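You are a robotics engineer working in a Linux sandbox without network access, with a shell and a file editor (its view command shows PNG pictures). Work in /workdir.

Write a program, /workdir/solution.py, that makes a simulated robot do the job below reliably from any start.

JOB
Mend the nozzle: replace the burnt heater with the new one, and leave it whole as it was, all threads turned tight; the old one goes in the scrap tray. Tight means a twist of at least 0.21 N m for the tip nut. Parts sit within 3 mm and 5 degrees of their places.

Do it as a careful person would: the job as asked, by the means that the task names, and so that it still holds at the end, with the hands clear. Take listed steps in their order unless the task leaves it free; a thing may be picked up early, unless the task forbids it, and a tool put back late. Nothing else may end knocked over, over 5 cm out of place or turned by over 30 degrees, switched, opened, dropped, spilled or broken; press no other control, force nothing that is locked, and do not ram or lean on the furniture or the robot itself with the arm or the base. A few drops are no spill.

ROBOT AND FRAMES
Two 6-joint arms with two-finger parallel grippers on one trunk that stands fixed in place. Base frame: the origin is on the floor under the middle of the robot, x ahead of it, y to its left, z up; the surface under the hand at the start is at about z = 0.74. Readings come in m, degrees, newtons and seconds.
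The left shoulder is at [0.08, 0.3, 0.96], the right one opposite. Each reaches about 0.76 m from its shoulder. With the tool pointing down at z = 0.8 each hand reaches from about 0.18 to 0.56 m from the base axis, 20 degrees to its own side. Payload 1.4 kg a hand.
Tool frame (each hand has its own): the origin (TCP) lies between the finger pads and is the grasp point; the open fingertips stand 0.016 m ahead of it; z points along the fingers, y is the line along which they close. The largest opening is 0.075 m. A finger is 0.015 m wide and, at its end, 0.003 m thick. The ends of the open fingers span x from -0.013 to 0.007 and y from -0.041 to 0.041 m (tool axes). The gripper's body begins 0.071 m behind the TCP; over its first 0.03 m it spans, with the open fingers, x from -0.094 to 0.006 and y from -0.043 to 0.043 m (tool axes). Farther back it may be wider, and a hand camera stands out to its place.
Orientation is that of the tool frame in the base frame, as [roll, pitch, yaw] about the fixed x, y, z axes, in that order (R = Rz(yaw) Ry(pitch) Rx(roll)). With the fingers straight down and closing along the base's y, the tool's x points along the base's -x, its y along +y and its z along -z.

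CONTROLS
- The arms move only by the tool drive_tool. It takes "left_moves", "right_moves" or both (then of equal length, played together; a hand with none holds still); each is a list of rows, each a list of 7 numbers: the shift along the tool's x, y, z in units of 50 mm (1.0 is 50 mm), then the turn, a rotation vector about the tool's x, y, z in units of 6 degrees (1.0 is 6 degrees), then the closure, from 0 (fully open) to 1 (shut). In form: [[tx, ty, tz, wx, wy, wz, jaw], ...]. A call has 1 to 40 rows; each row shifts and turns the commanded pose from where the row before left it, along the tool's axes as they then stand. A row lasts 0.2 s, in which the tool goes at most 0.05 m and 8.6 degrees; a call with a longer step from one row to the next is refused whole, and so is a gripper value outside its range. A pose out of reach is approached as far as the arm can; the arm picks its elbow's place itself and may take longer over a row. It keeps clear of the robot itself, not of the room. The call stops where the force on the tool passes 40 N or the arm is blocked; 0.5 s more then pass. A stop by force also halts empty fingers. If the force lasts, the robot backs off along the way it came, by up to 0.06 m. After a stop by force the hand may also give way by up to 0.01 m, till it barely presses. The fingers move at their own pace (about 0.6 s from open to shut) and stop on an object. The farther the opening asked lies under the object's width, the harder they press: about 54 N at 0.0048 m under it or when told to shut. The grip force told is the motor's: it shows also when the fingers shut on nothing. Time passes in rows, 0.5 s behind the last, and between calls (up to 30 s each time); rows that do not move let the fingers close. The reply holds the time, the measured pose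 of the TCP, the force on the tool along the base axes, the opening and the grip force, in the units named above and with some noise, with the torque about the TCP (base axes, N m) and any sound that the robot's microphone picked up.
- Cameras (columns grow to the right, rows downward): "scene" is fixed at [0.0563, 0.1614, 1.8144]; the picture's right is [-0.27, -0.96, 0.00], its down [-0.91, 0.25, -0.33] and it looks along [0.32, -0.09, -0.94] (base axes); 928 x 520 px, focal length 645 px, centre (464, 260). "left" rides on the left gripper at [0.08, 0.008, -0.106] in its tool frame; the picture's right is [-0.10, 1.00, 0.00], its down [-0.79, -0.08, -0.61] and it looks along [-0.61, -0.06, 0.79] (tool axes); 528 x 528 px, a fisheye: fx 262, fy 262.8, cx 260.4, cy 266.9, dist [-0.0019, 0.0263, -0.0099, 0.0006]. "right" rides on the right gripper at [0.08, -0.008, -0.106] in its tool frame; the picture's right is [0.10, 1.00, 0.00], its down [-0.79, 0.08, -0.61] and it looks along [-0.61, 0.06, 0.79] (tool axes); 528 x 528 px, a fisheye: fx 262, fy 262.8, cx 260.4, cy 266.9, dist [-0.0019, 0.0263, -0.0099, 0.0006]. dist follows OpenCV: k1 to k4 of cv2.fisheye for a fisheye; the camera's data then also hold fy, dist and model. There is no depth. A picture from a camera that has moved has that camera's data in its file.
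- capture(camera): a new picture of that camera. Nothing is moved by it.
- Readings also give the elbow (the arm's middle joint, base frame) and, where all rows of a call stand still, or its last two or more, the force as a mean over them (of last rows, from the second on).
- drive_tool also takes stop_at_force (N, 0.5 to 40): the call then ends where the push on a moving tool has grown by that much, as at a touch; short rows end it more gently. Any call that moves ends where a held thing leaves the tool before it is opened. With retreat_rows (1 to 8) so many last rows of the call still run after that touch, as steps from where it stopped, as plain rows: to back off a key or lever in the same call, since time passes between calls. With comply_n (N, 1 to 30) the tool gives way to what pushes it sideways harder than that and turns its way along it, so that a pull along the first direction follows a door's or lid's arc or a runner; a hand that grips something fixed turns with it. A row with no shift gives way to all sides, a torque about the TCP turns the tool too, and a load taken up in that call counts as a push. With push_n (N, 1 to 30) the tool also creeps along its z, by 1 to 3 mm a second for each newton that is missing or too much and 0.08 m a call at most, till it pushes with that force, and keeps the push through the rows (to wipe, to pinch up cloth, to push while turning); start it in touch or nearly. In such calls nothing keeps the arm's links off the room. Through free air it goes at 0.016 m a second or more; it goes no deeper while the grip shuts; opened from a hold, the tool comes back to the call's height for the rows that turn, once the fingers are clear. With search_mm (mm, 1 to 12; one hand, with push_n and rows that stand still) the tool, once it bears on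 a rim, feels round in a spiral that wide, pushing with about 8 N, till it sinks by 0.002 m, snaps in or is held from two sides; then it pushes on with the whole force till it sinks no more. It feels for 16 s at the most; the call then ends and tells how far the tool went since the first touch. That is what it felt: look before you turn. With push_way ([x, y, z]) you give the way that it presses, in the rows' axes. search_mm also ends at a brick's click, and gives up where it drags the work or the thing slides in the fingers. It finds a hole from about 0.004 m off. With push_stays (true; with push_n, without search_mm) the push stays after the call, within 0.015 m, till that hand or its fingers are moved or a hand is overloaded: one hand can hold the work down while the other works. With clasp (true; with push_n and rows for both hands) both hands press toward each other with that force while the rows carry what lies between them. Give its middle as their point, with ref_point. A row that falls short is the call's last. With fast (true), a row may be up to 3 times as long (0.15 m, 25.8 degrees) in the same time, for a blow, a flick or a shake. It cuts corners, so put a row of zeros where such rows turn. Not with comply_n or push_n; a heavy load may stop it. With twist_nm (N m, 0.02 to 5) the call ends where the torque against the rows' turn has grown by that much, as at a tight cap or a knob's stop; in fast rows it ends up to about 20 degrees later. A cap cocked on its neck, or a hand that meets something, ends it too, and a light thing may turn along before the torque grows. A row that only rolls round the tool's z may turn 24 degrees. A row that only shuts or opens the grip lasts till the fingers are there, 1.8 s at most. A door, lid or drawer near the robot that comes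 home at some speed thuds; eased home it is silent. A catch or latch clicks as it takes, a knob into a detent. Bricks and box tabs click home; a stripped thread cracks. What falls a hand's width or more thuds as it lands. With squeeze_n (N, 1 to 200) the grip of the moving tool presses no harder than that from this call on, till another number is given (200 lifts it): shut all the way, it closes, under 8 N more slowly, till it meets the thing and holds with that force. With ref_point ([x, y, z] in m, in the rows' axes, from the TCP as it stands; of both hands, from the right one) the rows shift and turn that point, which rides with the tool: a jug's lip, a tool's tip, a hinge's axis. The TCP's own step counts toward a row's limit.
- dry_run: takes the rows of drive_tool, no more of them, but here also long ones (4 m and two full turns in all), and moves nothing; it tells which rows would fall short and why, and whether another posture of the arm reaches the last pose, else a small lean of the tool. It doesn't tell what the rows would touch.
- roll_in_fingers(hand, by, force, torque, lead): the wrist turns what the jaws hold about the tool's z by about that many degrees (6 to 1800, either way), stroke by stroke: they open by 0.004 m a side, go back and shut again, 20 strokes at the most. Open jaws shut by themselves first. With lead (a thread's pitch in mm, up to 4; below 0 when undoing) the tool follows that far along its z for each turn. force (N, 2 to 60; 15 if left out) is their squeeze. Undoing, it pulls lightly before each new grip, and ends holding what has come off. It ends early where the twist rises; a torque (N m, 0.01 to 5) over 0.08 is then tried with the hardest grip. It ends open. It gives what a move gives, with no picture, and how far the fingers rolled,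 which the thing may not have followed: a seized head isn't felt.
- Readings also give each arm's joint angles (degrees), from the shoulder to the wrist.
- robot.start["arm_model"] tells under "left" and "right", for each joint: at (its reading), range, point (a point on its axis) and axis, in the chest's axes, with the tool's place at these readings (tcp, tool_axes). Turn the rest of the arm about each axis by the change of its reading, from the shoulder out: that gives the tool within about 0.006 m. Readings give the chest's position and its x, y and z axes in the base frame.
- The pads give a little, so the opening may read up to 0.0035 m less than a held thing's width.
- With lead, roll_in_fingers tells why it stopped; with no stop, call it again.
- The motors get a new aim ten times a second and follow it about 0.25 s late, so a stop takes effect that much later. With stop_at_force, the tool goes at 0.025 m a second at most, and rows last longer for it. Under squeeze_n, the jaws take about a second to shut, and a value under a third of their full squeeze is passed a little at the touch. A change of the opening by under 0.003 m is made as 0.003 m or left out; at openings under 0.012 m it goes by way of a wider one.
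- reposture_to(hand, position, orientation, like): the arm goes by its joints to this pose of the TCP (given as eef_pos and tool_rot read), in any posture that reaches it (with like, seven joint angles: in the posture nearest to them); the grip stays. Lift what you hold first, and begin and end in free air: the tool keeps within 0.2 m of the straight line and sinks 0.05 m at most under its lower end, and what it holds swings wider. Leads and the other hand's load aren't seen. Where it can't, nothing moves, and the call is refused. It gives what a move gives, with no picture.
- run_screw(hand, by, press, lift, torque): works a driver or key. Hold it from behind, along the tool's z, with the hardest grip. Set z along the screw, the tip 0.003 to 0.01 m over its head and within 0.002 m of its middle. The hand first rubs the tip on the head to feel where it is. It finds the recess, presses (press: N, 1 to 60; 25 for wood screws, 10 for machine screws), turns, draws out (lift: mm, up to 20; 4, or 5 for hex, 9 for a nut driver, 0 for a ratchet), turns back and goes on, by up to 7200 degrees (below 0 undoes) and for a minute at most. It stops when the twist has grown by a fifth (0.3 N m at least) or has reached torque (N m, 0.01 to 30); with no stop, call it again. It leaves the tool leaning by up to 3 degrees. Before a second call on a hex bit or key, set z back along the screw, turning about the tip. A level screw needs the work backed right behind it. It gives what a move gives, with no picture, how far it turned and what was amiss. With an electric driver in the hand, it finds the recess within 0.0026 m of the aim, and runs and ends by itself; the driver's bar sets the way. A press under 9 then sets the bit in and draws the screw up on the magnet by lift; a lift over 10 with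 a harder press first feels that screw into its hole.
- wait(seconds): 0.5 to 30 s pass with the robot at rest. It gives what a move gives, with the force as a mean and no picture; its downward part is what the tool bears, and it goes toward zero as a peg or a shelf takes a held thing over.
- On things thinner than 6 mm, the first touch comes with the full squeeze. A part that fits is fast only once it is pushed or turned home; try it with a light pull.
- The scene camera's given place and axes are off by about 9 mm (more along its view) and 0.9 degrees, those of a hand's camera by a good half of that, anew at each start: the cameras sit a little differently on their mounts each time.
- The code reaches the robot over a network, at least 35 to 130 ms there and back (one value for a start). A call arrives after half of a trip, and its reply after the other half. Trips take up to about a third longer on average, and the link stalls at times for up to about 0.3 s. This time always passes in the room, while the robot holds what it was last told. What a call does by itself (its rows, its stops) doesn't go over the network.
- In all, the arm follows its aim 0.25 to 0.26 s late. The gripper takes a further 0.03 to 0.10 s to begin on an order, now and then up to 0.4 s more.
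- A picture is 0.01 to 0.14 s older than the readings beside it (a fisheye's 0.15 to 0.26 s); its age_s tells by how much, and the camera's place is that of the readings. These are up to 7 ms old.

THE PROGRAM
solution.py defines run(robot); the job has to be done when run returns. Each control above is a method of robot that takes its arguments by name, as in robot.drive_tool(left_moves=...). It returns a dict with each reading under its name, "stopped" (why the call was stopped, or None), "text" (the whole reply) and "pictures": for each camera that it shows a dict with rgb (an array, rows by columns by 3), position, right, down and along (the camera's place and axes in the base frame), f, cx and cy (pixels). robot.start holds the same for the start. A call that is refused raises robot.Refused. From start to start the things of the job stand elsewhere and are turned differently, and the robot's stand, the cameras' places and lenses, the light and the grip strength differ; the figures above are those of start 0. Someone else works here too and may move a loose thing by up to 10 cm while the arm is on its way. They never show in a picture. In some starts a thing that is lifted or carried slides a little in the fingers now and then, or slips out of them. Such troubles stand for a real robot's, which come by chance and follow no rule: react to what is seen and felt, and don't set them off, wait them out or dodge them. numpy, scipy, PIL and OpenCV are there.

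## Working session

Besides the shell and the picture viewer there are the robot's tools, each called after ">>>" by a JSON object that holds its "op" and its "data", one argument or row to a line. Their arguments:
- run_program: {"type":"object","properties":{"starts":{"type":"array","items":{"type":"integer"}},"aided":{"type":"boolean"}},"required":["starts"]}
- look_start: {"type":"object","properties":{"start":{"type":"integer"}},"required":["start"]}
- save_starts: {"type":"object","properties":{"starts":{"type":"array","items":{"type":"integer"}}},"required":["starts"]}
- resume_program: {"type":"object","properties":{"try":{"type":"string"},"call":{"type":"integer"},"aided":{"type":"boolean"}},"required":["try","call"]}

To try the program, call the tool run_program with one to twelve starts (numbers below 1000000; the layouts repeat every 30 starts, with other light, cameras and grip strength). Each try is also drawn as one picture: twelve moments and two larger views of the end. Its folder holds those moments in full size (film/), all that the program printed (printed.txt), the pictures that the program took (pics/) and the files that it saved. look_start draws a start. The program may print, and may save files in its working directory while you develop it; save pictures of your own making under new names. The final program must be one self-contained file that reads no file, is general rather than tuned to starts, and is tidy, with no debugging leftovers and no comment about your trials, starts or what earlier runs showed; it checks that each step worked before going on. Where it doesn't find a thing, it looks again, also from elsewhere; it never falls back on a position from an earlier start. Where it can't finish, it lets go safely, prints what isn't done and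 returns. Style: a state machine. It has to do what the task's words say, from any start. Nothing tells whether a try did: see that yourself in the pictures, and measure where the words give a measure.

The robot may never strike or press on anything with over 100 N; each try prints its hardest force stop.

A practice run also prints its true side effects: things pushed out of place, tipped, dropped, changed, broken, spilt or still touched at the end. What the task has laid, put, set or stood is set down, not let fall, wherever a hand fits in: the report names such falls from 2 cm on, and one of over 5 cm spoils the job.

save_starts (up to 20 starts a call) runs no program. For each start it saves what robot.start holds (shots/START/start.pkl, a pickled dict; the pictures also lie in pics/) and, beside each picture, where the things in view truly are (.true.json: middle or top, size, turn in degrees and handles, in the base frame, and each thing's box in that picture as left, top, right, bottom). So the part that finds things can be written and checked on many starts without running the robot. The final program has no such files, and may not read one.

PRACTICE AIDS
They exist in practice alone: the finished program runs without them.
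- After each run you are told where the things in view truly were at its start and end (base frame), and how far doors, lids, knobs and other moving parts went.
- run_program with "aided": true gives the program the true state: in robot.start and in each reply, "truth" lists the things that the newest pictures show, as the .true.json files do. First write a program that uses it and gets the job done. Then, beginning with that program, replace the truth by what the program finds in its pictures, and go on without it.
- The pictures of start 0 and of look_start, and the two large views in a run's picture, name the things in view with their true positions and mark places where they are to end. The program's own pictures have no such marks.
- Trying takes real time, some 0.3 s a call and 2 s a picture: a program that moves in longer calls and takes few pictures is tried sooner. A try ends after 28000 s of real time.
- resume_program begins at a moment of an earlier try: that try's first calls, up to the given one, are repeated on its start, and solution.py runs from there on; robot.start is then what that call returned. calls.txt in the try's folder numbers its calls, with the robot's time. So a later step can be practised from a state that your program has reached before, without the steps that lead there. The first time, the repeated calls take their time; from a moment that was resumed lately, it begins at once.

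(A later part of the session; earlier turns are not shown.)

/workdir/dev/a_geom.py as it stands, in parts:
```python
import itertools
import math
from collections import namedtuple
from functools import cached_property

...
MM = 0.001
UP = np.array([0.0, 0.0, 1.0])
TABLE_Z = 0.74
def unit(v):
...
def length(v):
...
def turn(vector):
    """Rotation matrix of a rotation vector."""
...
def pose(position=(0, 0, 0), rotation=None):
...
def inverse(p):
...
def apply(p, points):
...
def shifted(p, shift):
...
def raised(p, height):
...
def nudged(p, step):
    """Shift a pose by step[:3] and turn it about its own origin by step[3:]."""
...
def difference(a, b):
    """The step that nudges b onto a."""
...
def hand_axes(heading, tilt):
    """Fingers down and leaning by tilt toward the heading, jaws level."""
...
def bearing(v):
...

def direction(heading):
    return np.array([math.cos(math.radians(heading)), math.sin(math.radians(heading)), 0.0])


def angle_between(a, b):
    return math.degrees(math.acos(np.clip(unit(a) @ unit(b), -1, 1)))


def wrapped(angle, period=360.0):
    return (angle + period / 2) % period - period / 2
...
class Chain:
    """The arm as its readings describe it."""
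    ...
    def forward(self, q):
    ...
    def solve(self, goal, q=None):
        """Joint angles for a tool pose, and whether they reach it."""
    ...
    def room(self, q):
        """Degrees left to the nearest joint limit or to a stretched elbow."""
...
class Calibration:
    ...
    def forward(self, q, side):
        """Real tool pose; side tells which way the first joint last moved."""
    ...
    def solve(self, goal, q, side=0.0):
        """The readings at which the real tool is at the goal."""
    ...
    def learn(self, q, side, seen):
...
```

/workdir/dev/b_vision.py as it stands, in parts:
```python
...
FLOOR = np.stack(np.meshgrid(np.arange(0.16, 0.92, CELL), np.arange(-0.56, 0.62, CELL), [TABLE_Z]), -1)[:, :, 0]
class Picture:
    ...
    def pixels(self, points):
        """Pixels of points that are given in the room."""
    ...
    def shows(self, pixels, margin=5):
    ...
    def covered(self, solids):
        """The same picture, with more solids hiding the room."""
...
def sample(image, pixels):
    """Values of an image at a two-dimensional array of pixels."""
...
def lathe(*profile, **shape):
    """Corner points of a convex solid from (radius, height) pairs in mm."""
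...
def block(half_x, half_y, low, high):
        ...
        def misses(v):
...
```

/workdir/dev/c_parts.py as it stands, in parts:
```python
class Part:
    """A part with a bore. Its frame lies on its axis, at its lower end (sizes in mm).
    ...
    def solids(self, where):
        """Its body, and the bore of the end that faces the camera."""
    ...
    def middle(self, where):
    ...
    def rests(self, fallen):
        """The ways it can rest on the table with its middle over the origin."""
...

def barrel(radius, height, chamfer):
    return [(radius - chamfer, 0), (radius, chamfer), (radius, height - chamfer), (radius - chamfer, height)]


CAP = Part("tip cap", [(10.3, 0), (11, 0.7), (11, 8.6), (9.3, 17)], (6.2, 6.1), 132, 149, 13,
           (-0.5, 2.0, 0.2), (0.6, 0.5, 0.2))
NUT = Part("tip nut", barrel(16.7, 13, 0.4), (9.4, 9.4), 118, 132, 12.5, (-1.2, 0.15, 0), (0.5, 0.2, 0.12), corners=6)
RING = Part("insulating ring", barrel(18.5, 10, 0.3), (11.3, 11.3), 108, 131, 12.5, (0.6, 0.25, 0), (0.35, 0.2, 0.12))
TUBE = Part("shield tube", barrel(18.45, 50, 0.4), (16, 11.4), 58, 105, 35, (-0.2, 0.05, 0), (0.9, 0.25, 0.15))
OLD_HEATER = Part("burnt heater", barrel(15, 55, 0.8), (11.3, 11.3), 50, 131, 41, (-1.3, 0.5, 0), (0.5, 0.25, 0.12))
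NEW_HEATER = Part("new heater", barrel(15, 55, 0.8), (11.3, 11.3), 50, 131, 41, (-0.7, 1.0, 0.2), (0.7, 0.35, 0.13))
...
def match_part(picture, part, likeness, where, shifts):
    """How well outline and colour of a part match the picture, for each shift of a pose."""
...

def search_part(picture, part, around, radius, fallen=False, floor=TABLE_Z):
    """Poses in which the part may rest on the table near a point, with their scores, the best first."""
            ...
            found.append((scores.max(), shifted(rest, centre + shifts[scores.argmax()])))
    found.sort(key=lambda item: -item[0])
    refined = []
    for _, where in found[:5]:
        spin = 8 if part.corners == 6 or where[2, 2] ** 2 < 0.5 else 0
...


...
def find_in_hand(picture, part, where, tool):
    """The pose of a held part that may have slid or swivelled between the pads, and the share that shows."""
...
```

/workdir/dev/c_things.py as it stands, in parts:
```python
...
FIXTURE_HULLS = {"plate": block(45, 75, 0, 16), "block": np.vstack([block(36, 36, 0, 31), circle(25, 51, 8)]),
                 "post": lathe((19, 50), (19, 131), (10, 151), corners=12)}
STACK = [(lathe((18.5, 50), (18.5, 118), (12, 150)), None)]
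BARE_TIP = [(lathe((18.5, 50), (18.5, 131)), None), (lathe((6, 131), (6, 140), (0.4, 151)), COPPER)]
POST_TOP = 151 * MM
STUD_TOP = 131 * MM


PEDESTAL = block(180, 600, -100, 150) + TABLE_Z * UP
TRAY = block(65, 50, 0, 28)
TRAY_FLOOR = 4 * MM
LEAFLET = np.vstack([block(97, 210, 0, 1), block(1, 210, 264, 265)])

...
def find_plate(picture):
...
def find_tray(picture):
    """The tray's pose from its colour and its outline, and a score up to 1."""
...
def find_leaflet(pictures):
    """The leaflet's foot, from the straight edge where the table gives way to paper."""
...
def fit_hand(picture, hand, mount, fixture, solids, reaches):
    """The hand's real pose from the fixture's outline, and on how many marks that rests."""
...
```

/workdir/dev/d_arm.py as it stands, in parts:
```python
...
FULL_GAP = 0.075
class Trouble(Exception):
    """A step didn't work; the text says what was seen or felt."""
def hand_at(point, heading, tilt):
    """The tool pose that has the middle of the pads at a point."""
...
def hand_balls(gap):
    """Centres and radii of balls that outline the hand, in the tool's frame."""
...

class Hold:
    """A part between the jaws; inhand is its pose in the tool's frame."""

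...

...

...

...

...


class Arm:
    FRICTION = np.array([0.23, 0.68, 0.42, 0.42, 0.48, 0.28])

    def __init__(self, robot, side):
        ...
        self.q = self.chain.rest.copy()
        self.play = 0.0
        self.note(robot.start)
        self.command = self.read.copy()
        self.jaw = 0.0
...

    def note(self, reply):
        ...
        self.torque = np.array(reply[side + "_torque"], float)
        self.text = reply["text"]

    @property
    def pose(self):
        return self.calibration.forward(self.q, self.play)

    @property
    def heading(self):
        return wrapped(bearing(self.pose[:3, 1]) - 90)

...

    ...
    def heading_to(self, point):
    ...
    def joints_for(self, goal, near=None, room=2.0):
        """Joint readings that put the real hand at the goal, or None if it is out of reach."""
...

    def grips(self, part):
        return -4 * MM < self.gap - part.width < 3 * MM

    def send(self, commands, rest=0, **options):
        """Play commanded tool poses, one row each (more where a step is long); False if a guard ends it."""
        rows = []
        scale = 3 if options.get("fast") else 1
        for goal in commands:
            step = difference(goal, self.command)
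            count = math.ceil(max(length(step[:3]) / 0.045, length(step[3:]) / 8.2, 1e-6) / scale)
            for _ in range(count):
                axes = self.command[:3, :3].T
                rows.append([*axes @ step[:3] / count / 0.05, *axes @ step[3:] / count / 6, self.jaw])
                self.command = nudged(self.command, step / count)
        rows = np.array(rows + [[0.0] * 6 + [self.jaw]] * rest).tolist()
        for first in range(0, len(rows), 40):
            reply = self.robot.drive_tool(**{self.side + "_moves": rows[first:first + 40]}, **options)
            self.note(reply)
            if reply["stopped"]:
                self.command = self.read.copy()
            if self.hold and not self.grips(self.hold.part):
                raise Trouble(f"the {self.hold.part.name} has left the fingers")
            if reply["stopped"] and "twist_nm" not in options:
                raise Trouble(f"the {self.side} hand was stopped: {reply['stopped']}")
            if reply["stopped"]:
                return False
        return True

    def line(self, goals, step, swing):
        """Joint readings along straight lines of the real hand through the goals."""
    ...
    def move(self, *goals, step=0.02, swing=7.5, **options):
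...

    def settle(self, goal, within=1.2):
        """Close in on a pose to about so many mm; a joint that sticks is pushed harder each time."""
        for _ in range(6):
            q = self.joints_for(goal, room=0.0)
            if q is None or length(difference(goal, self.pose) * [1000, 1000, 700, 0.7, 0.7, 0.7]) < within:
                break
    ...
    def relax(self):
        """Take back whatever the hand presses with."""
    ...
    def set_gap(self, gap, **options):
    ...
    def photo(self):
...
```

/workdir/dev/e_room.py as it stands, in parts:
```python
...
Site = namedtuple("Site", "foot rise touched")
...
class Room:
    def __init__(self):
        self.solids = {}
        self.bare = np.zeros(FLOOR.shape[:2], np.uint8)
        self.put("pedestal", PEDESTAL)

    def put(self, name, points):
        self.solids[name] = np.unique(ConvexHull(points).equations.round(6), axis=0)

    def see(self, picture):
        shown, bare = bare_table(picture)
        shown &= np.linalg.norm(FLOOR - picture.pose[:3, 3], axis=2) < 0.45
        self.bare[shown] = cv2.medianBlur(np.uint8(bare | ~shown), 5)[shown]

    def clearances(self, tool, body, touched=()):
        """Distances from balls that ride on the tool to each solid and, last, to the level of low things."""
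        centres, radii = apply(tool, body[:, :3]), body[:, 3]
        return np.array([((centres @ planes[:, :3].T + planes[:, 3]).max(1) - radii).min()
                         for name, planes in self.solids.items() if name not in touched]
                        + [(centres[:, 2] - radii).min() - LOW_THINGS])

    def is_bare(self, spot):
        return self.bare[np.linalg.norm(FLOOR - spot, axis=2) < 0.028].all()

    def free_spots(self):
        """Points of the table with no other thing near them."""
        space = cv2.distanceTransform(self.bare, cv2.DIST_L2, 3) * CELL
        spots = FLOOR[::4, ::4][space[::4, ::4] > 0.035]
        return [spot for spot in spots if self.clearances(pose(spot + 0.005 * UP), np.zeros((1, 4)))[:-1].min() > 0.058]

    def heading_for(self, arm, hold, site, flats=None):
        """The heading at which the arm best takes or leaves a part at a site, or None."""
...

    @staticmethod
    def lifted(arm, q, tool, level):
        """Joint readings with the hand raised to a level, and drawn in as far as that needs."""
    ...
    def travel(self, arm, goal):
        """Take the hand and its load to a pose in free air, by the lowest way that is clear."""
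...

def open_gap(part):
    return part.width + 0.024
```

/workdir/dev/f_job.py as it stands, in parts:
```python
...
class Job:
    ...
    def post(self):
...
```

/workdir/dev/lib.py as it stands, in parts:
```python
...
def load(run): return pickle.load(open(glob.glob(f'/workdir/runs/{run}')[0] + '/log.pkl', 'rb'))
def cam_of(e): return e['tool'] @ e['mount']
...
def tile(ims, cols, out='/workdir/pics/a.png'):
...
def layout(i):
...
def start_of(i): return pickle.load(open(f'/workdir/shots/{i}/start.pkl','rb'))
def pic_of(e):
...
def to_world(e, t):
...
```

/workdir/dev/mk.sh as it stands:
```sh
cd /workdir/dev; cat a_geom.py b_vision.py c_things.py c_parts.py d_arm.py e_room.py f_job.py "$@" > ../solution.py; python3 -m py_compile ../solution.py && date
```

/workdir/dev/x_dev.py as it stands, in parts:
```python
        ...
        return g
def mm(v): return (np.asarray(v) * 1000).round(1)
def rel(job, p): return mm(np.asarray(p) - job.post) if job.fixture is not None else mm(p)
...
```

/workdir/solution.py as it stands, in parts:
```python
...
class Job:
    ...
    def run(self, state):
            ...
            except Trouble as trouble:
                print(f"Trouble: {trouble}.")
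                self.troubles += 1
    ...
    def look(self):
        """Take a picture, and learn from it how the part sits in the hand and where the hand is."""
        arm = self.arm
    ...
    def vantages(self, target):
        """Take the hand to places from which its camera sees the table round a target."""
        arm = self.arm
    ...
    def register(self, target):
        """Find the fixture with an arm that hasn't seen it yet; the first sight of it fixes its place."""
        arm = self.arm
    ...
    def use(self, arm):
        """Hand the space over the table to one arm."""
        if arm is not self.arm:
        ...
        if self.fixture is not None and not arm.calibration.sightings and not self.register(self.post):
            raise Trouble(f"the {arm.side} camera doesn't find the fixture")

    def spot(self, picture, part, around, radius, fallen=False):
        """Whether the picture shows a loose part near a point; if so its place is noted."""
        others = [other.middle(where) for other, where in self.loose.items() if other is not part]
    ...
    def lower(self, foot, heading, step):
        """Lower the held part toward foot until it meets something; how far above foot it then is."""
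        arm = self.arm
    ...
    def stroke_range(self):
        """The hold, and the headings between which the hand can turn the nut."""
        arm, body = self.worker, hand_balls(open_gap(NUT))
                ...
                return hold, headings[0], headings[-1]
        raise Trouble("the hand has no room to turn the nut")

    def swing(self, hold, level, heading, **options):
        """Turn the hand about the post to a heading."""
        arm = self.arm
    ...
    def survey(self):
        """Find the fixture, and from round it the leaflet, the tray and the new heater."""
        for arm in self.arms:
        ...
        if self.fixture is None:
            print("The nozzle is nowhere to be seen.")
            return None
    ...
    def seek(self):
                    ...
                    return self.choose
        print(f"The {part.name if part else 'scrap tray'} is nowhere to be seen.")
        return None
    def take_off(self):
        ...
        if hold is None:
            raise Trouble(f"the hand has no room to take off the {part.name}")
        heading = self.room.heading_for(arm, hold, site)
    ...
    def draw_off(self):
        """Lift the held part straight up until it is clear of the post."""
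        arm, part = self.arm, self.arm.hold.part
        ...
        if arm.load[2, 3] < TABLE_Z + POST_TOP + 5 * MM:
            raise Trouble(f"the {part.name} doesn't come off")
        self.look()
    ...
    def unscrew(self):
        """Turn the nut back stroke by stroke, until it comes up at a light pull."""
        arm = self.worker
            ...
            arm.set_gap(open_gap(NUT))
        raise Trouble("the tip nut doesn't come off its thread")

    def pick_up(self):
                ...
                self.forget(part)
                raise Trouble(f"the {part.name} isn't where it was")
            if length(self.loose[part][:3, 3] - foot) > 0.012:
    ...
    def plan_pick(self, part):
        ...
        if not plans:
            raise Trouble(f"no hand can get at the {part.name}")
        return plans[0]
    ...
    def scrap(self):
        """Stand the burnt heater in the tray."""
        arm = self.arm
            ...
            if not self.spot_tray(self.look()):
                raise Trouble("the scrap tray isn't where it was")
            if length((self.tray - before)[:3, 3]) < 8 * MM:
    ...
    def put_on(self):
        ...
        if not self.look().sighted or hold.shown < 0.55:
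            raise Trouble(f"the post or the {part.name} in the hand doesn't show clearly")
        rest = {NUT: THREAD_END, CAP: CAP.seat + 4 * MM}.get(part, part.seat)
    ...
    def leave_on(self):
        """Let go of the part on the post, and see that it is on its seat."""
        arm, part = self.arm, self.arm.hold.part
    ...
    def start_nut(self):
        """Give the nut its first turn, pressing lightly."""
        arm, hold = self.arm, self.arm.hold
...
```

View /workdir/runs/019_start5/film.png

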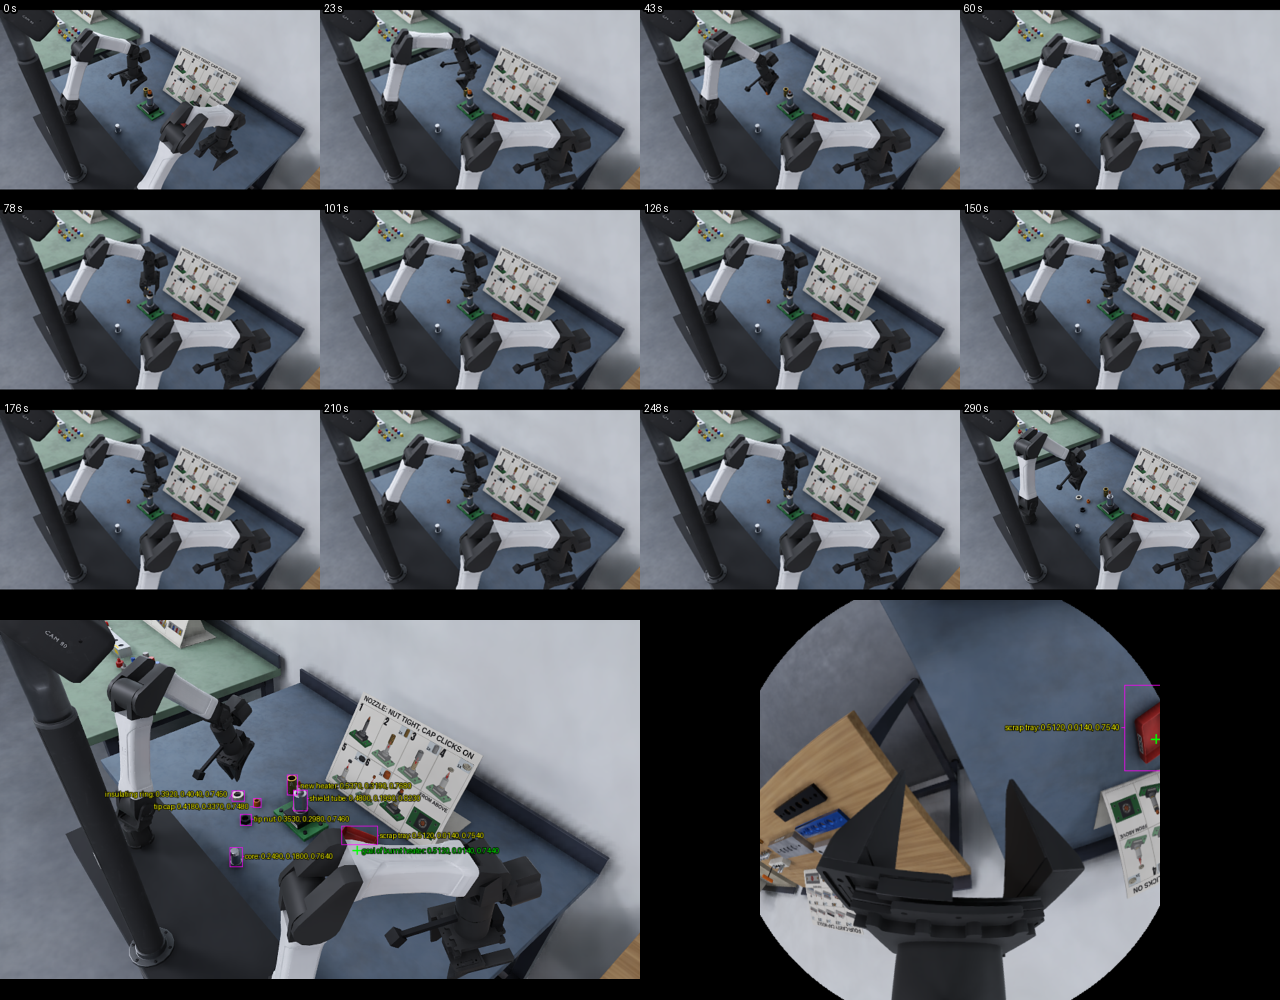

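```bash
cd /workdir/dev && cat > v1.py <<'E'
from lib import *
L=load('019_start0'); ims=[]
def crop(e,name,half=45,z=4):
    p=pic_of(e); t=e['truth'].get(name)
    if not t: return None
    c=p.pixels(to_world(L[0] if 'shield tube' not in e['truth'] else e,t['centre'])) if 0 else np.array([(t['box'][0]+t['box'][2])/2,(t['box'][1]+t['box'][3])/2])
    c=np.clip(c.round().astype(int),half,527-half)
    return cv2.resize((255*(p.rgb[c[1]-half:c[1]+half,c[0]-half:c[0]+half]/255)**.7).astype(np.uint8),None,fx=z,fy=z,interpolation=cv2.INTER_CUBIC)
print(L[0]['truth'].get('core'))
for k in (38,39,41,43): 
    im=crop(L[k],'new heater',75,2.4)
    if im is not None: ims.append(im)
cs=sorted([( (e['truth']['core']['box'][2]-e['truth']['core']['box'][0]),k) for k,e in enumerate(L) if 'core' in e['truth']])[::-1]
print(cs[:12])
for _,k in cs[:8:2]: ims.append(crop(L[k],'core'))
tile(ims,4)
E
python3 v1.py
```

```text
{'name': 'core', 'centre': [0.249, 0.08, 0.764], 'size': [0.03, 0.03, 0.048], 'yaw': -78.0, 'tilt': 0, 'foot_top_z': [0.74, 0.788]}Traceback (most recent call last):
  File "/workdir/dev/v1.py", line 11, in <module>
    im=crop(L[k],'new heater',75,2.4)
  File "/workdir/dev/v1.py", line 6, in crop
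    c=p.pixels(to_world(L[0] if 'shield tube' not in e['truth'] else e,t['centre'])) if 0 else np.array([(t['box'][0]+t['box'][2])/2,(t['box'][1]+t['box'][3])/2])
                                                                                                          ~^^^^^^^
KeyError: 'box'
```

View /workdir/pics/a.png

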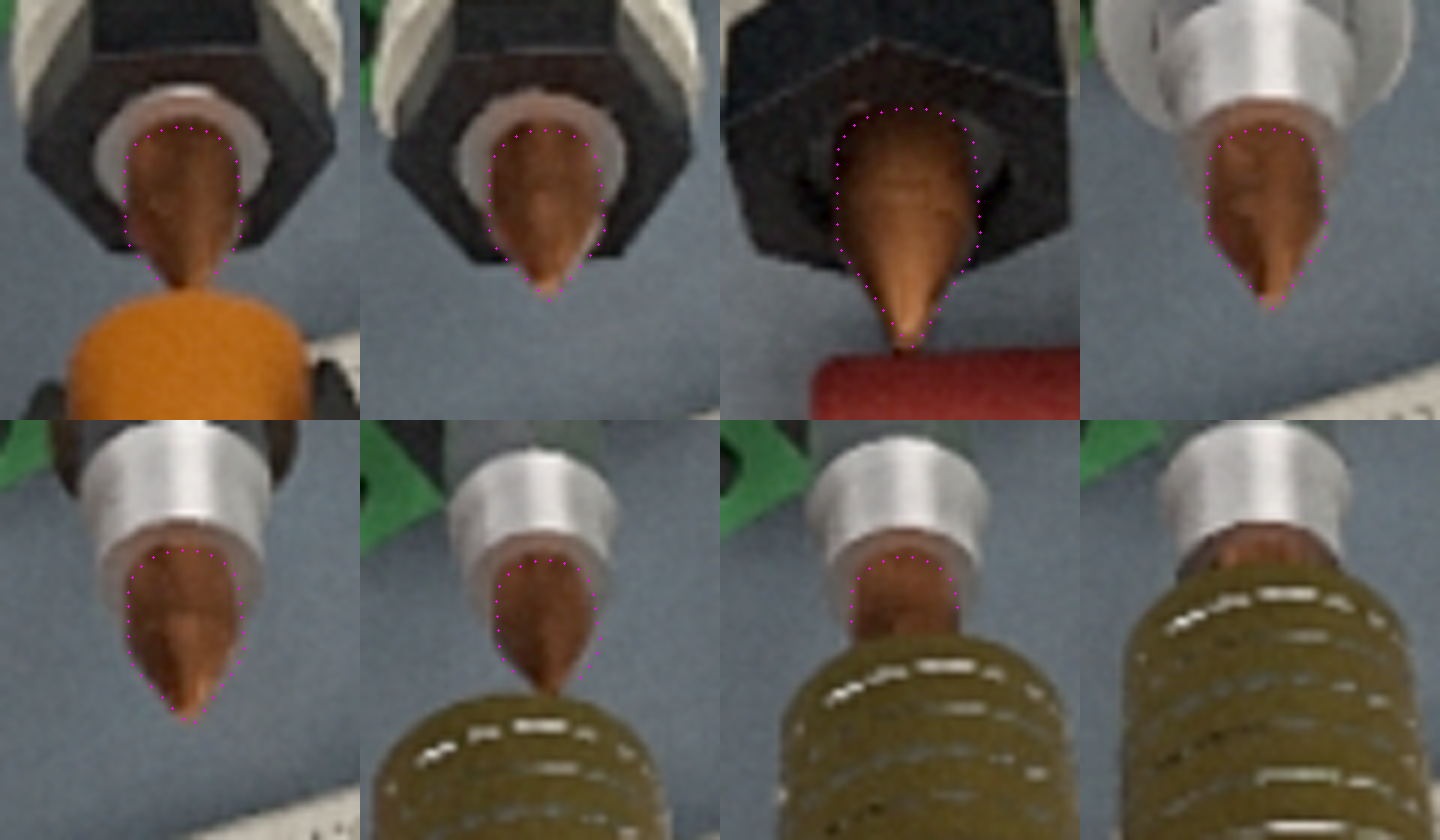

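```bash
cd /workdir/dev && cat >> lib.py <<'E'
def true_place(L, e, name):
    t = e['truth'].get(name)
    if not t: return None
    e0 = next(x for x in L if 'shield tube' in x['truth'] or 'tip cap' in x['truth'])
    return to_world(dict(N=e['N'], truth=e0['truth']), t['centre'])
def crop_at(e, p3, half=45, z=4):
    p = pic_of(e); c = np.clip(p.pixels(p3).round().astype(int), half, 527-half)
    return cv2.resize((255*(p.rgb[c[1]-half:c[1]+half,c[0]-half:c[0]+half]/255)**.7).astype(np.uint8),None,fx=z,fy=z,interpolation=cv2.INTER_CUBIC)
E
cat > v1.py <<'E'
from lib import *
L=load('019_start0'); ims=[]
for k in (38,39,41,43): 
    p=true_place(L,L[k],'new heater')
    if p is not None: ims.append(crop_at(L[k],p,75,2))
cs=sorted([(length(true_place(L,e,'core')-cam_of(e)[:3,3]),k) for k,e in enumerate(L) if 'core' in e['truth']])
print([(round(a,2),b) for a,b in cs[:12]], [k for _,k in cs if k<5])
for _,k in cs[:8:2]: ims.append(crop_at(L[k],true_place(L,L[k],'core'),50,3))
tile(ims,4)
E
python3 v1.py
```

```text
[(0.12, 39), (0.15, 40), (0.16, 38), (0.16, 31), (0.16, 32), (0.19, 45), (0.21, 27), (0.21, 46), (0.21, 44), (0.21, 34), (0.21, 24), (0.21, 29)] [4, 1, 0, 3, 2]
```

View /workdir/pics/a.png

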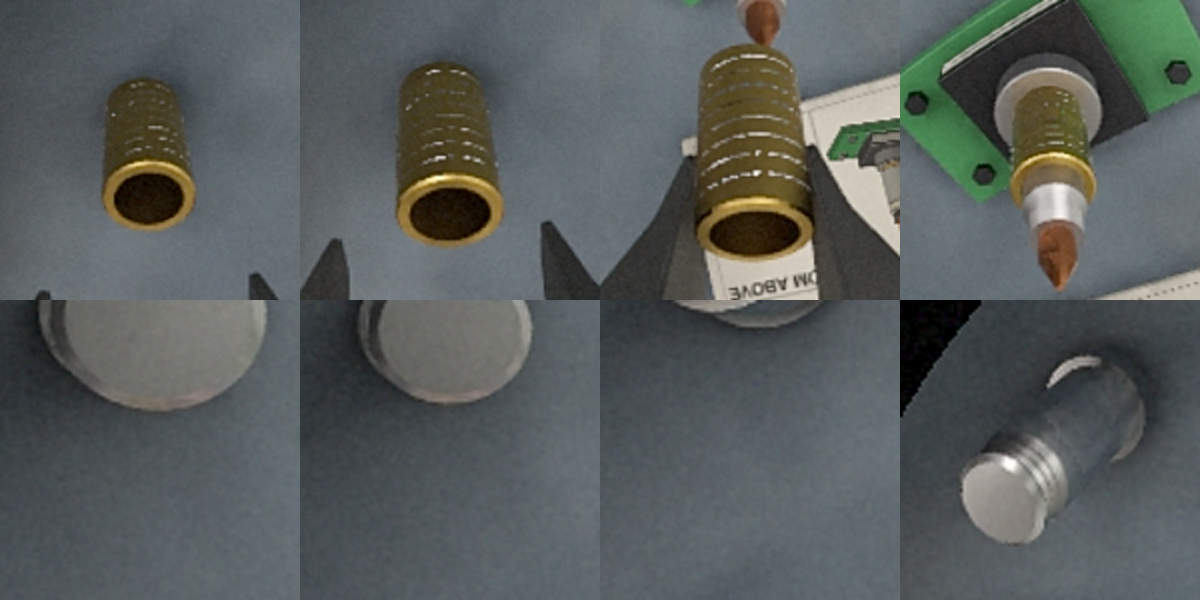

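```bash
cd /workdir/dev && cat > v2.py <<'E'
from lib import *
import time
CORE = Part("core", [(13,0),(14.5,1),(14.5,3),(12.5,47),(11.5,48)], (11,11), 0,0,0,(0.0,0.1,0),(0.7,0.25,0.15))
run=sys.argv[1]; L=load(run); ks=eval(sys.argv[2])
for part in (CORE,CAP,NUT,RING,TUBE,OLD_HEATER,NEW_HEATER):
    T,F=[],[]; t0=time.time()
    for k in ks:
        e=L[k]; p=pic_of(e)
        if e['hold']: p=p.covered([apply(inverse(e['mount'])@e['hold'][1],part_by(e['hold'][0]).hull)])
        tp=true_place(L,e,part.name); post=e['N'][:3,3]
        res=search_part(p,part,post,0.35,fallen=part is not CORE)
        tr=[(s,w) for s,w in res if tp is not None and length(part.middle(w)-tp)<0.012]
        if tp is not None and tp[2]<0.775 and length((tp-post)[:2])>.03: T.append((k,round(float(tr[0][0]),2),round(float(tr[0][1][2,2]),1)) if tr else (k,0))
        for s,w in res:
            m=part.middle(w)
            if s>0.2 and not(tp is not None and length(m-tp)<0.02):
                near=min([(length((true_place(L,e,n)-m)[:2]),n) for n in e['truth']]+[(length((m-post)[:2]),'post')])
                F.append((k,round(float(s),2),near[1][-6:],round(near[0]*1000)))
    print(part.name,f'{(time.time()-t0)/len(ks):.1f}s','true',T,'\n   false',sorted(F,key=lambda x:-x[1])[:8])
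E
(python3 v2.py 019_start0 "[1,2,3,4,24,29,34,44,57]" > /tmp/o1 &  python3 v2.py 019_start5 "[1,2,3,4,9,17,20]" > /tmp/o2; wait; cat /tmp/o1 /tmp/o2)
```

```text
Traceback (most recent call last):
  File "/workdir/dev/v2.py", line 17, in <module>
    near=min([(length((true_place(L,e,n)-m)[:2]),n) for n in e['truth']]+[(length((m-post)[:2]),'post')])
                       ~~~~~~~~~~^^^^^^^
  File "/workdir/dev/lib.py", line 74, in true_place
    return to_world(dict(N=e['N'], truth=e0['truth']), t['centre'])
                                                       ~^^^^^^^^^^
KeyError: 'centre'
Traceback (most recent call last):
  File "/workdir/dev/v2.py", line 17, in <module>
    near=min([(length((true_place(L,e,n)-m)[:2]),n) for n in e['truth']]+[(length((m-post)[:2]),'post')])
                       ~~~~~~~~~~^^^^^^^
  File "/workdir/dev/lib.py", line 74, in true_place
    return to_world(dict(N=e['N'], truth=e0['truth']), t['centre'])
                                                       ~^^^^^^^^^^
KeyError: 'centre'
```

```bash
cd /workdir/dev && cat > v3.py <<'E'
from lib import *
exec(open('d_arm.py').read())
ch=Chain(start_of(0),'left'); print(ch.limits.T, ch.points[0])
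for r in (0.2,0.3,0.4,0.5):
    print('r',r)
    for tilt in (-40,-35,-25,-15,35,45,55):
        row=''
        for off in range(-120,121,15):
            t=hand_at([ch.points[0][0]+r,ch.points[0][1],TABLE_Z+.03],off,tilt)
            ok=True
            for rise in (0,.065):
                q,re=ch.solve(raised(t,rise)); ok&=re and ch.room(q)>2
            row+='#' if ok else '.'
        print(f'  {tilt:4d}',row)
E
python3 v3.py
```

```text
[[-148.  -88.    2.  -88.    2. -118.]
 [ 173.  118.  175.   88.  178.  118.]] [0.06   0.3    0.9191]
r 0.2
   -40 #################
   -35 #################
   -25 #################
   -15 #################
    35 ..#####...#####..
    45 ...###.....###...
    55 ....##.....##....
r 0.3
   -40 ######.....######
   -35 #######...#######
   -25 #################
   -15 #################
    35 ..#############..
    45 ..#############..
    55 ...###########...
r 0.4
   -40 ####.........####
   -35 ####.........####
   -25 #####.......#####
   -15 ########.########
    35 ..#############..
    45 ..#############..
    55 ...###########...
r 0.5
   -40 ##.............##
   -35 ##.............##
   -25 ###...........###
   -15 ###...........###
    35 ..#############..
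    45 ...###########...
    55 ...###########...
```

```bash
cd /workdir/dev && sed -i "s/    if not t: return None\n    e0/XX/; s/^    if not t: return None$/    if not t or 'centre' not in t: return None/" lib.py && sed -i "s/for n in e\['truth'\]\]/for n in e['truth'] if n!='scrap']/" v2.py && (python3 v2.py 019_start0 "[1,2,3,4,24,29,34,44,57]" > /tmp/o1 &  python3 v2.py 019_start5 "[1,2,3,4,9,17,20]" > /tmp/o2; wait; cat /tmp/o1 /tmp/o2)
```

```text
core 0.4s true [(1, 0), (2, 0.23, 1.0), (3, 0.28, 1.0), (4, 0), (24, 0), (29, 0), (34, 0.32, 1.0), (44, 0.23, 1.0), (57, 0)] 
   false [(24, 0.29, 'eaflet', 163), (2, 0.25, 'eaflet', 75), (3, 0.25, 'eaflet', 82), (29, 0.24, 'eaflet', 166), (24, 0.23, 'eaflet', 154), (44, 0.22, 'd tube', 4), (24, 0.21, 'eaflet', 165), (24, 0.2, 'eaflet', 154)]
tip cap 0.3s true [(24, 0), (29, 0), (34, 0), (44, 0.71, 1.0), (57, 0.24, 1.0)] 
   false []
tip nut 1.4s true [(24, 0), (29, 0), (34, 0), (44, 0.69, 1.0), (57, 0.75, 1.0)] 
   false [(1, 0.29, 'heater', 39), (1, 0.27, 'heater', 40), (2, 0.25, 'eaflet', 195), (24, 0.25, 'heater', 36), (2, 0.24, 'heater', 39), (29, 0.24, 'heater', 39), (29, 0.23, 'heater', 37), (4, 0.22, 'heater', 36)]
insulating ring 1.4s true [(24, 0), (29, 0), (34, 0), (44, 0.77, 1.0)] 
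   false [(1, 0.43, 'eaflet', 101), (24, 0.29, 'eaflet', 120)]
shield tube 8.6s true [(29, 0), (34, 0), (44, 0.51, 1.0)] 
   false [(1, 0.4, 'eaflet', 157), (1, 0.4, 'eaflet', 156), (57, 0.37, 'heater', 105), (57, 0.37, 'heater', 83), (24, 0.36, 'eaflet', 199), (29, 0.36, 'eaflet', 200), (29, 0.36, 'eaflet', 200), (29, 0.36, 'eaflet', 199)]
burnt heater 0.8s true [(34, 0.74, 1.0), (44, 0.55, 1.0), (57, 0.17, 1.0)] 
   false [(2, 0.42, 'heater', 2), (2, 0.42, 'heater', 1), (34, 0.4, 'heater', 4), (3, 0.37, 'heater', 1), (3, 0.37, 'heater', 1), (3, 0.24, 'heater', 149), (29, 0.23, 'heater', 87), (57, 0.23, 'heater', 22)]
new heater 0.3s true [(1, 0), (2, 0.65, 1.0), (3, 0.58, 1.0), (4, 0), (24, 0), (29, 0), (34, 0.48, 1.0)] 
   false [(44, 0.41, 'eaflet', 166), (44, 0.34, 'eaflet', 169), (44, 0.28, 'eaflet', 166), (44, 0.27, 'eaflet', 168)]
core 0.5s true [(1, 0), (2, 0), (3, 0), (4, 0), (9, 0), (17, 0), (20, 0)] 
   false [(2, 0.21, 'heater', 1)]
tip cap 0.3s true [(9, 0.65, 1.0), (17, 0.0, 0.0), (20, 0.48, 1.0)] 
   false []
tip nut 1.1s true [(17, 0.75, 1.0), (20, 0)] 
   false [(4, 0.32, 'heater', 40), (4, 0.32, 'heater', 40), (3, 0.31, 'heater', 40), (3, 0.31, 'heater', 39), (3, 0.31, 'heater', 39), (20, 0.3, 'heater', 40), (9, 0.29, 'heater', 40), (20, 0.29, 'heater', 40)]
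insulating ring 1.8s true [] 
   false [(9, 0.47, 'heater', 215), (2, 0.44, 'heater', 146), (9, 0.39, 'heater', 128), (20, 0.39, 'heater', 173), (4, 0.36, 'heater', 127), (20, 0.36, 'heater', 128), (1, 0.27, 'heater', 127)]
shield tube 9.7s true [] 
   false [(17, 0.23, 'core', 12), (3, 0.22, 'core', 5), (3, 0.22, 'core', 7), (9, 0.21, 'heater', 90)]
burnt heater 0.5s true [] 
   false [(20, 0.41, 'heater', 1), (9, 0.39, 'heater', 1), (4, 0.37, 'heater', 1), (1, 0.36, 'heater', 1), (2, 0.36, 'heater', 1), (3, 0.33, 'heater', 1), (1, 0.23, 'heater', 8), (20, 0.21, 'heater', 10)]
new heater 0.3s true [(1, 0.58, 1.0), (2, 0.47, 1.0), (3, 0.59, 1.0), (4, 0.59, 1.0), (9, 0.61, 1.0), (17, 0.67, 1.0), (20, 0.62, 1.0)] 
   false [(9, 0.29, 'heater', 13), (9, 0.28, 'heater', 13), (9, 0.28, 'heater', 13)]
```

```bash
cd /workdir/dev && cat > v4.py <<'E'
from lib import *
print(sorted((round(1000*length(np.subtract(layout(i)['new heater']['centre'],layout(i)['core']['centre'])[:2])),i) for i in range(30) if 'core' in layout(i) and 'new heater' in layout(i))[:8])
CORE = Part("core", barrel(13,5,1), (11.5,11.5), 0,0,0,(0.35,0.3,0),(0.5,0.3,0.15))
ims=[]
for run in ('019_start0','019_start5'):
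    L=load(run); T=[];F=[]
    for k,e in enumerate(L[:45]):
        tp=true_place(L,e,'core'); p=pic_of(e); post=e['N'][:3,3]
        res=search_part(p,CORE,post,0.35,floor=TABLE_Z+.043)
        if tp is not None:
            tr=[s for s,w in res if length((CORE.middle(w)-tp)[:2])<.012]
            T.append((k,round(float(tr[0]),2) if tr else 0))
            if k<5 and len(ims)<10: ims.append(crop_at(e,tp,30,4))
        F+=[(round(float(s),2),k,(1000*(w[:2,3]-post[:2])).round().tolist()) for s,w in res if s>.3 and (tp is None or length((CORE.middle(w)-tp)[:2])>.012)]
    print(T,'\n',sorted(F)[::-1][:8])
tile(ims,5)
E
python3 v4.py
```

```text
[(85, 26), (101, 4), (108, 0), (133, 11), (135, 27), (141, 14), (145, 18), (163, 6)]
[(0, 0), (1, 0), (2, 0.32), (3, 0.4), (4, 0), (5, 0), (6, 0), (7, 0), (8, 0), (9, 0), (10, 0), (11, 0), (12, 0), (13, 0), (14, 0), (15, 0), (16, 0), (17, 0), (18, 0), (19, 0), (20, 0), (21, 0), (22, 0), (23, 0), (24, 0), (25, 0), (26, 0), (27, 0), (28, 0), (29, 0), (30, 0), (31, 0), (32, 0), (33, 0.21), (34, 0), (35, 0), (36, 0), (37, 0), (38, 0), (39, 0), (40, 0), (41, 0), (42, 0), (43, 0), (44, 0)] 
 [(0.53, 27, [-71.0, 176.0]), (0.52, 44, [-69.0, 176.0]), (0.52, 27, [-71.0, 176.0]), (0.52, 26, [-69.0, 177.0]), (0.51, 44, [-69.0, 176.0]), (0.49, 26, [-68.0, 177.0]), (0.48, 22, [-59.0, 194.0]), (0.46, 2, [-200.0, -138.0])]
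[(0, 0), (1, 0), (2, 0), (3, 0), (4, 0), (5, 0), (6, 0), (7, 0), (8, 0), (9, 0), (10, 0), (11, 0), (12, 0), (13, 0), (14, 0), (15, 0), (16, 0), (17, 0), (18, 0), (19, 0), (20, 0)] 
 []
```

View /workdir/pics/a.png

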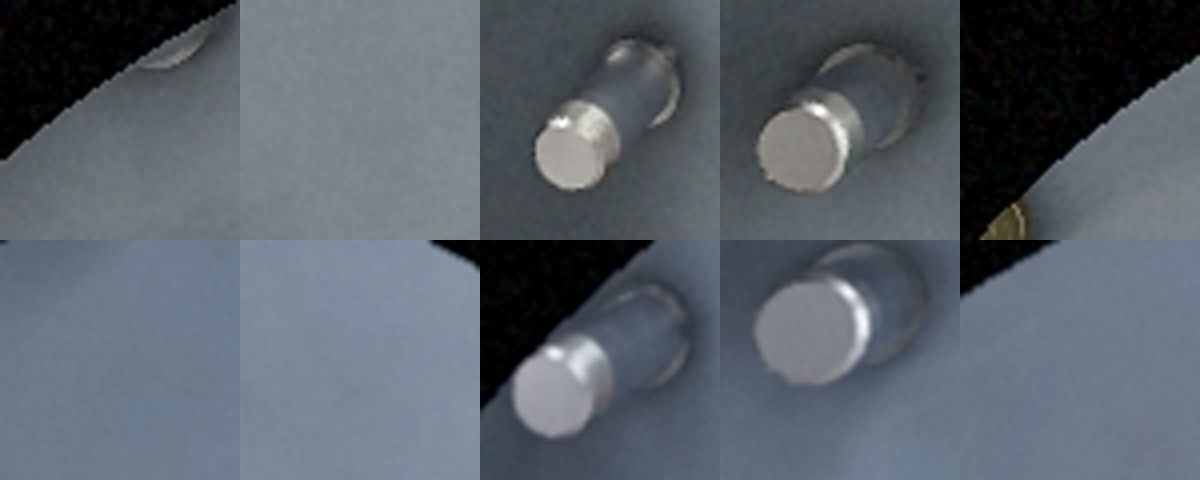

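```bash
cd /workdir/dev && mkdir -p old && cp *.py old/ && python3 - <<'E'
def sub(f,a,b):
    s=open(f).read(); assert s.count(a)==1,(f,a,s.count(a)); open(f,'w').write(s.replace(a,b))
def between(f,a,b,new):
    s=open(f).read(); i=s.index(a); j=s.index(b,i) if b else len(s); open(f,'w').write(s[:i]+new+s[j:])

# ---- things
sub('c_things.py','''STUD_TOP = 131 * MM


PEDESTAL''','''
PEDESTAL''')
sub('c_things.py','''TRAY_FLOOR = 4 * MM
''','''TRAY_WALLS = {"front wall": block(65, 2, 0, 28) - [0, 48 * MM, 0], "back wall": block(65, 2, 0, 28) + [0, 48 * MM, 0],
              "left wall": block(2, 50, 0, 28) - [63 * MM, 0, 0], "right wall": block(2, 50, 0, 28) + [63 * MM, 0, 0]}
TRAY_FLOOR = 4 * MM
''')
sub('c_things.py','''POST_TOP = 151 * MM''','''PLATE_TOP = 10 * MM
POST_TOP = 151 * MM''')
sub('a_geom.py','''def angle_between(a, b):
    return math.degrees(math.acos(np.clip(unit(a) @ unit(b), -1, 1)))


''','''def over(where, half_x, half_y, points):
    """Whether points lie over a rectangle round a pose."""
    return (np.abs(apply(inverse(where), points)[..., :2]) < [half_x, half_y]).all(-1)


''')
sub('x_dev.py','def mm(v)','''def angle_between(a, b): return math.degrees(math.acos(np.clip(unit(a) @ unit(b), -1, 1)))
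def mm(v)''')

# ---- parts
between('c_parts.py','def search_part(','    found.sort(','''def search_part(picture, part, around, radius, fallen, room):
    """Poses in which the part may rest near a point, with their scores, the best first."""
    likeness = part.likeness(picture)
    tile = np.arange(-0.024, 0.025, 0.002)
    tile = np.stack(np.meshgrid(tile, tile, [0]), -1).reshape(-1, 3)
    count = math.ceil(radius / 0.05 - 0.5)
    found = []
    for step in itertools.product(range(-count, count + 1), repeat=2):
        centre = np.r_[around[:2] + 0.05 * np.array(step), TABLE_Z]
        shifts = room.floor_under(centre + tile) - centre
        pixels = picture.pixels(centre + shifts + part.height / 2 * UP)[None]
        promise = sample(likeness, pixels) * sample(picture.open_view, pixels)
        if 0.05 * length(step) > radius + 0.025 or promise.max() < 0.3:
            continue
        for rest in part.rests(fallen):
            scores = match_part(picture, part, likeness, shifted(rest, centre), shifts)
            where = shifted(rest, centre + shifts[scores.argmax()])
            if scores.max() > 0.15 and not room.hides(part, part.middle(where), picture.pose[:3, 3]):
                found.append((scores.max(), where))
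''')
sub('c_parts.py','found[:5]','found[:12 if fallen else 5]')
sub('c_parts.py','''def barrel(''','''def stands(where):
    return where[2, 2] > 0.7


def barrel(''')

# ---- arm
between('d_arm.py','class Hold:','class Arm:','''def open_gap(part):
    return min(FULL_GAP, part.width + 0.024)


def grasp(part, where, heading, tilt):
    """The tool pose that takes a part as it rests, at about a heading; over a lying one the wrist leans to its top."""
    axis, middle, upward = where[:3, 2], part.middle(where), part.grip - part.height / 2
    if abs(axis[2]) > 0.7:
        flats = wrapped(bearing(where[:3, 0]) - heading, 60) if part.corners == 6 else 0.0
        return hand_at(middle + upward * UP, heading + flats, tilt)
    heading += wrapped(bearing(axis) - heading, 180)
    way = 1 if part.reversible or axis @ direction(heading) < 0 else -1
    point = middle - way * min(upward, part.height / 4) * direction(heading)
    return hand_at(point + max(0.0, 14 * MM - part.width / 2) * UP, heading, way * tilt)


class Hold:
    """A part between the jaws.

    inhand is its pose in the tool's frame, lean the angle by which the hand
    stays short of setting it upright, shown the share of it that was last seen.
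    """

    def __init__(self, part, where, tool):
        inhand = inverse(tool) @ where
        axis = unit(inhand[:3, 2] * [1, 0, 1])
        axis = -axis if part.reversible and axis[2] > 0 else axis
        axes = np.array([np.cross([0, 1, 0], axis), [0, 1, 0], axis]).T
        self.inhand = pose(part.middle(inhand) * [1, 0, 1] - axis * part.height / 2, axes)
        self.part, self.lean, self.shown = part, 0.0, 0.0

    @classmethod
    def planned(cls, part, tilt):
        return cls(part, pose(), hand_at(part.grip * UP, 0, tilt))

    @property
    def tilt(self):
        """The hand's tilt at which the part is upright."""
        return math.degrees(math.atan2(-self.inhand[0, 2], -self.inhand[2, 2]))

    def tool(self, foot, heading):
        """The tool pose that has the part's middle over foot, and its lowest point at that level."""
        axes = hand_axes(heading, self.tilt - self.lean)
        corners = apply(self.inhand, self.part.hull) @ axes.T
        return pose(foot - np.r_[corners[:, :2].mean(0), corners[:, 2].min()], axes)

    def balls(self):
        radius, height = self.part.radius / MM, self.part.height / MM
        return balls(apply(self.inhand, lathe(*[(radius, z) for z in np.linspace(0, height, 4)], corners=12)))


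''')
sub('d_arm.py','''    @property
    def lag(self):''','''    @property
    def level(self):
        """How high the held part's lowest point is above the table."""
        return apply(self.load, self.hold.part.hull)[:, 2].min() - TABLE_Z

    @property
    def lag(self):''')
between('d_arm.py','    def grips(self','    def line(','''    def grips(self, part):
        return self.gap > part.width - 4 * MM

    def send(self, commands, rest=0, **options):
        """Play commanded tool poses, one row each (more where a step is long); False if a guard ends it."""
        rows, aims = [], [self.command]
        scale = 3 if options.get("fast") else 1
        for goal in commands:
            step = difference(goal, aims[-1])
            count = math.ceil(max(length(step[:3]) / 0.045, length(step[3:]) / 8.2, 1e-6) / scale)
            for _ in range(count):
                axes = aims[-1][:3, :3].T
                rows.append([*axes @ step[:3] / count / 0.05, *axes @ step[3:] / count / 6, self.jaw])
                aims.append(nudged(aims[-1], step / count))
        rows = np.array(rows + [[0.0] * 6 + [self.jaw]] * rest).tolist()
        for first in range(0, len(rows), 40):
            reply = self.robot.drive_tool(**{self.side + "_moves": rows[first:first + 40]}, **options)
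            self.note(reply)
            self.command = self.read if reply["stopped"] else aims[min(first + 40, len(aims) - 1)]
            if self.hold and (not self.grips(self.hold.part) or "left the tool" in self.text):
                name, self.hold = self.hold.part.name, None
                raise Trouble(f"the {name} has left the fingers")
            if reply["stopped"] and "twist_nm" not in options:
                raise Trouble(f"the {self.side} hand was stopped: {reply['stopped']}")
            if reply["stopped"]:
                return False
        return True

''')
sub('d_arm.py','''        for _ in range(6):
            q = self.joints_for(goal, room=0.0)
            if q is None or length(difference(goal, self.pose) * [1000, 1000, 700, 0.7, 0.7, 0.7]) < within:''','''        for allowed in within * np.linspace(1, 2.5, 12):
            q = self.joints_for(goal, room=0.0)
            if q is None or length(difference(goal, self.pose) * [1000, 1000, 800, 0.7, 0.7, 0.7]) < allowed:''')
sub('d_arm.py','within=1.2','within=1.1')

# ---- room
between('e_room.py','    def __init__(self):','    def see(','''    def __init__(self):
        self.solids = {}
        self.floors = {}
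        self.bare = np.zeros(FLOOR.shape[:2], np.uint8)
        self.put("pedestal", PEDESTAL)

    def put(self, name, points):
        self.solids[name] = np.unique(ConvexHull(points).equations.round(6), axis=0)

    def put_fixture(self, where):
        self.floors["plate"] = (where, 0.045, 0.075, PLATE_TOP)
        for name, points in FIXTURE_HULLS.items():
            self.put(name, apply(where, points))

    def put_tray(self, where):
        self.floors["tray"] = (where, 0.061, 0.046, TRAY_FLOOR)
        for name, points in TRAY_WALLS.items():
            self.put(name, apply(where, points))

    def floor_under(self, points):
        """The points, set down on the table, the plate or the tray's floor."""
        heights = sum(over(where, x, y, points) * height for where, x, y, height in self.floors.values())
        return points * [1, 1, 0] + np.multiply.outer(TABLE_Z + heights, UP)

    def hides(self, part, point, eye):
        """Whether something else is at a point, or between it and the eye."""
        line = balls(np.linspace(point, eye, 40), 3 * MM)
        return self.clearances(pose(), line, (part, "plate", *TRAY_WALLS))[:-1].min() < 0

''')
between('e_room.py','    def heading_for(','    @staticmethod','''    def heading_for(self, arm, part, site, tool_at):
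        """The heading for which tool_at gives the best pose to take or leave a part at a site, or None."""
        body = hand_balls(open_gap(part))
        radial = arm.heading_to(site.foot)
        ranked = []
        for offset in range(-100, 101, 10):
            tool = tool_at(radial + offset)
            offset = wrapped(heading_of(tool) - radial)
            lowest = (apply(tool, body[:, :3])[:, 2] - 1.25 * body[:, 3]).min() - TABLE_Z
            clear = min(self.clearances(raised(tool, rise), body, site.touched)[:-1].min()
                        for rise in np.linspace(0, site.rise, 4))
            if clear > 6 * MM and lowest > 0:
                ranked.append((abs(offset) * 0.15 * MM - min(clear, 22 * MM), radial + offset))
        for _, heading in sorted(ranked):
            if all(arm.joints_for(raised(tool_at(heading), rise)) is not None for rise in (site.rise, 0)):
                return heading
        return None

    def first_fit(self, arm, hold, sites):
        """The first of some sites that the arm can serve with a hold, and its heading there."""
        for site in sites:
            heading = self.heading_for(arm, hold.part, site, partial(hold.tool, site.foot))
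            if heading is not None:
                return site, heading
        return None

''')
between('e_room.py','def open_gap',None,'')
sub('a_geom.py','from functools import cached_property','from functools import cached_property, partial')
sub('a_geom.py','def direction(','''def heading_of(tool):
    return wrapped(bearing(tool[:3, 1]) - 90)


def direction(''')
sub('d_arm.py','return wrapped(bearing(self.pose[:3, 1]) - 90)','return heading_of(self.pose)')
E
cat > f_job.py <<'E'
# ---------------------------------------------------------------------------
# The job, as a state machine: each state returns the next one
# ---------------------------------------------------------------------------
ORDER = [NEW_HEATER, TUBE, RING, NUT, CAP]
TILTS = (20, 25, 30, 35)
STEEP_TILT = 42
SQUEEZE = 40
OVER_POST = POST_TOP + 0.022
OVER_TABLE = 0.065
THREAD_PITCH = 1.5 * MM
THREAD_END = NUT.seat + 9.5 * MM
NUT_TORQUE = 0.48
MOST_TROUBLES = 20
MOST_STATES = 240


class Job:
    def __init__(self, robot):
        self.refused = robot.Refused
        self.arms = [Arm(robot, "left"), Arm(robot, "right")]
        self.arm = self.arms[0]
        self.room = Room()
        self.fixture = None
        self.tray = None
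        self.stack = [OLD_HEATER, TUBE, RING, NUT, CAP]
        self.seated = True
        self.tight = False
        self.loose = {}
        self.misses = []
        self.part = None

    def run(self, state):
        troubles = 0
        for _ in range(MOST_STATES):
            try:
                state = state()
            except (Trouble, self.refused) as trouble:
                print(f"Trouble: {trouble}.")
                troubles += 1
                state = self.recover
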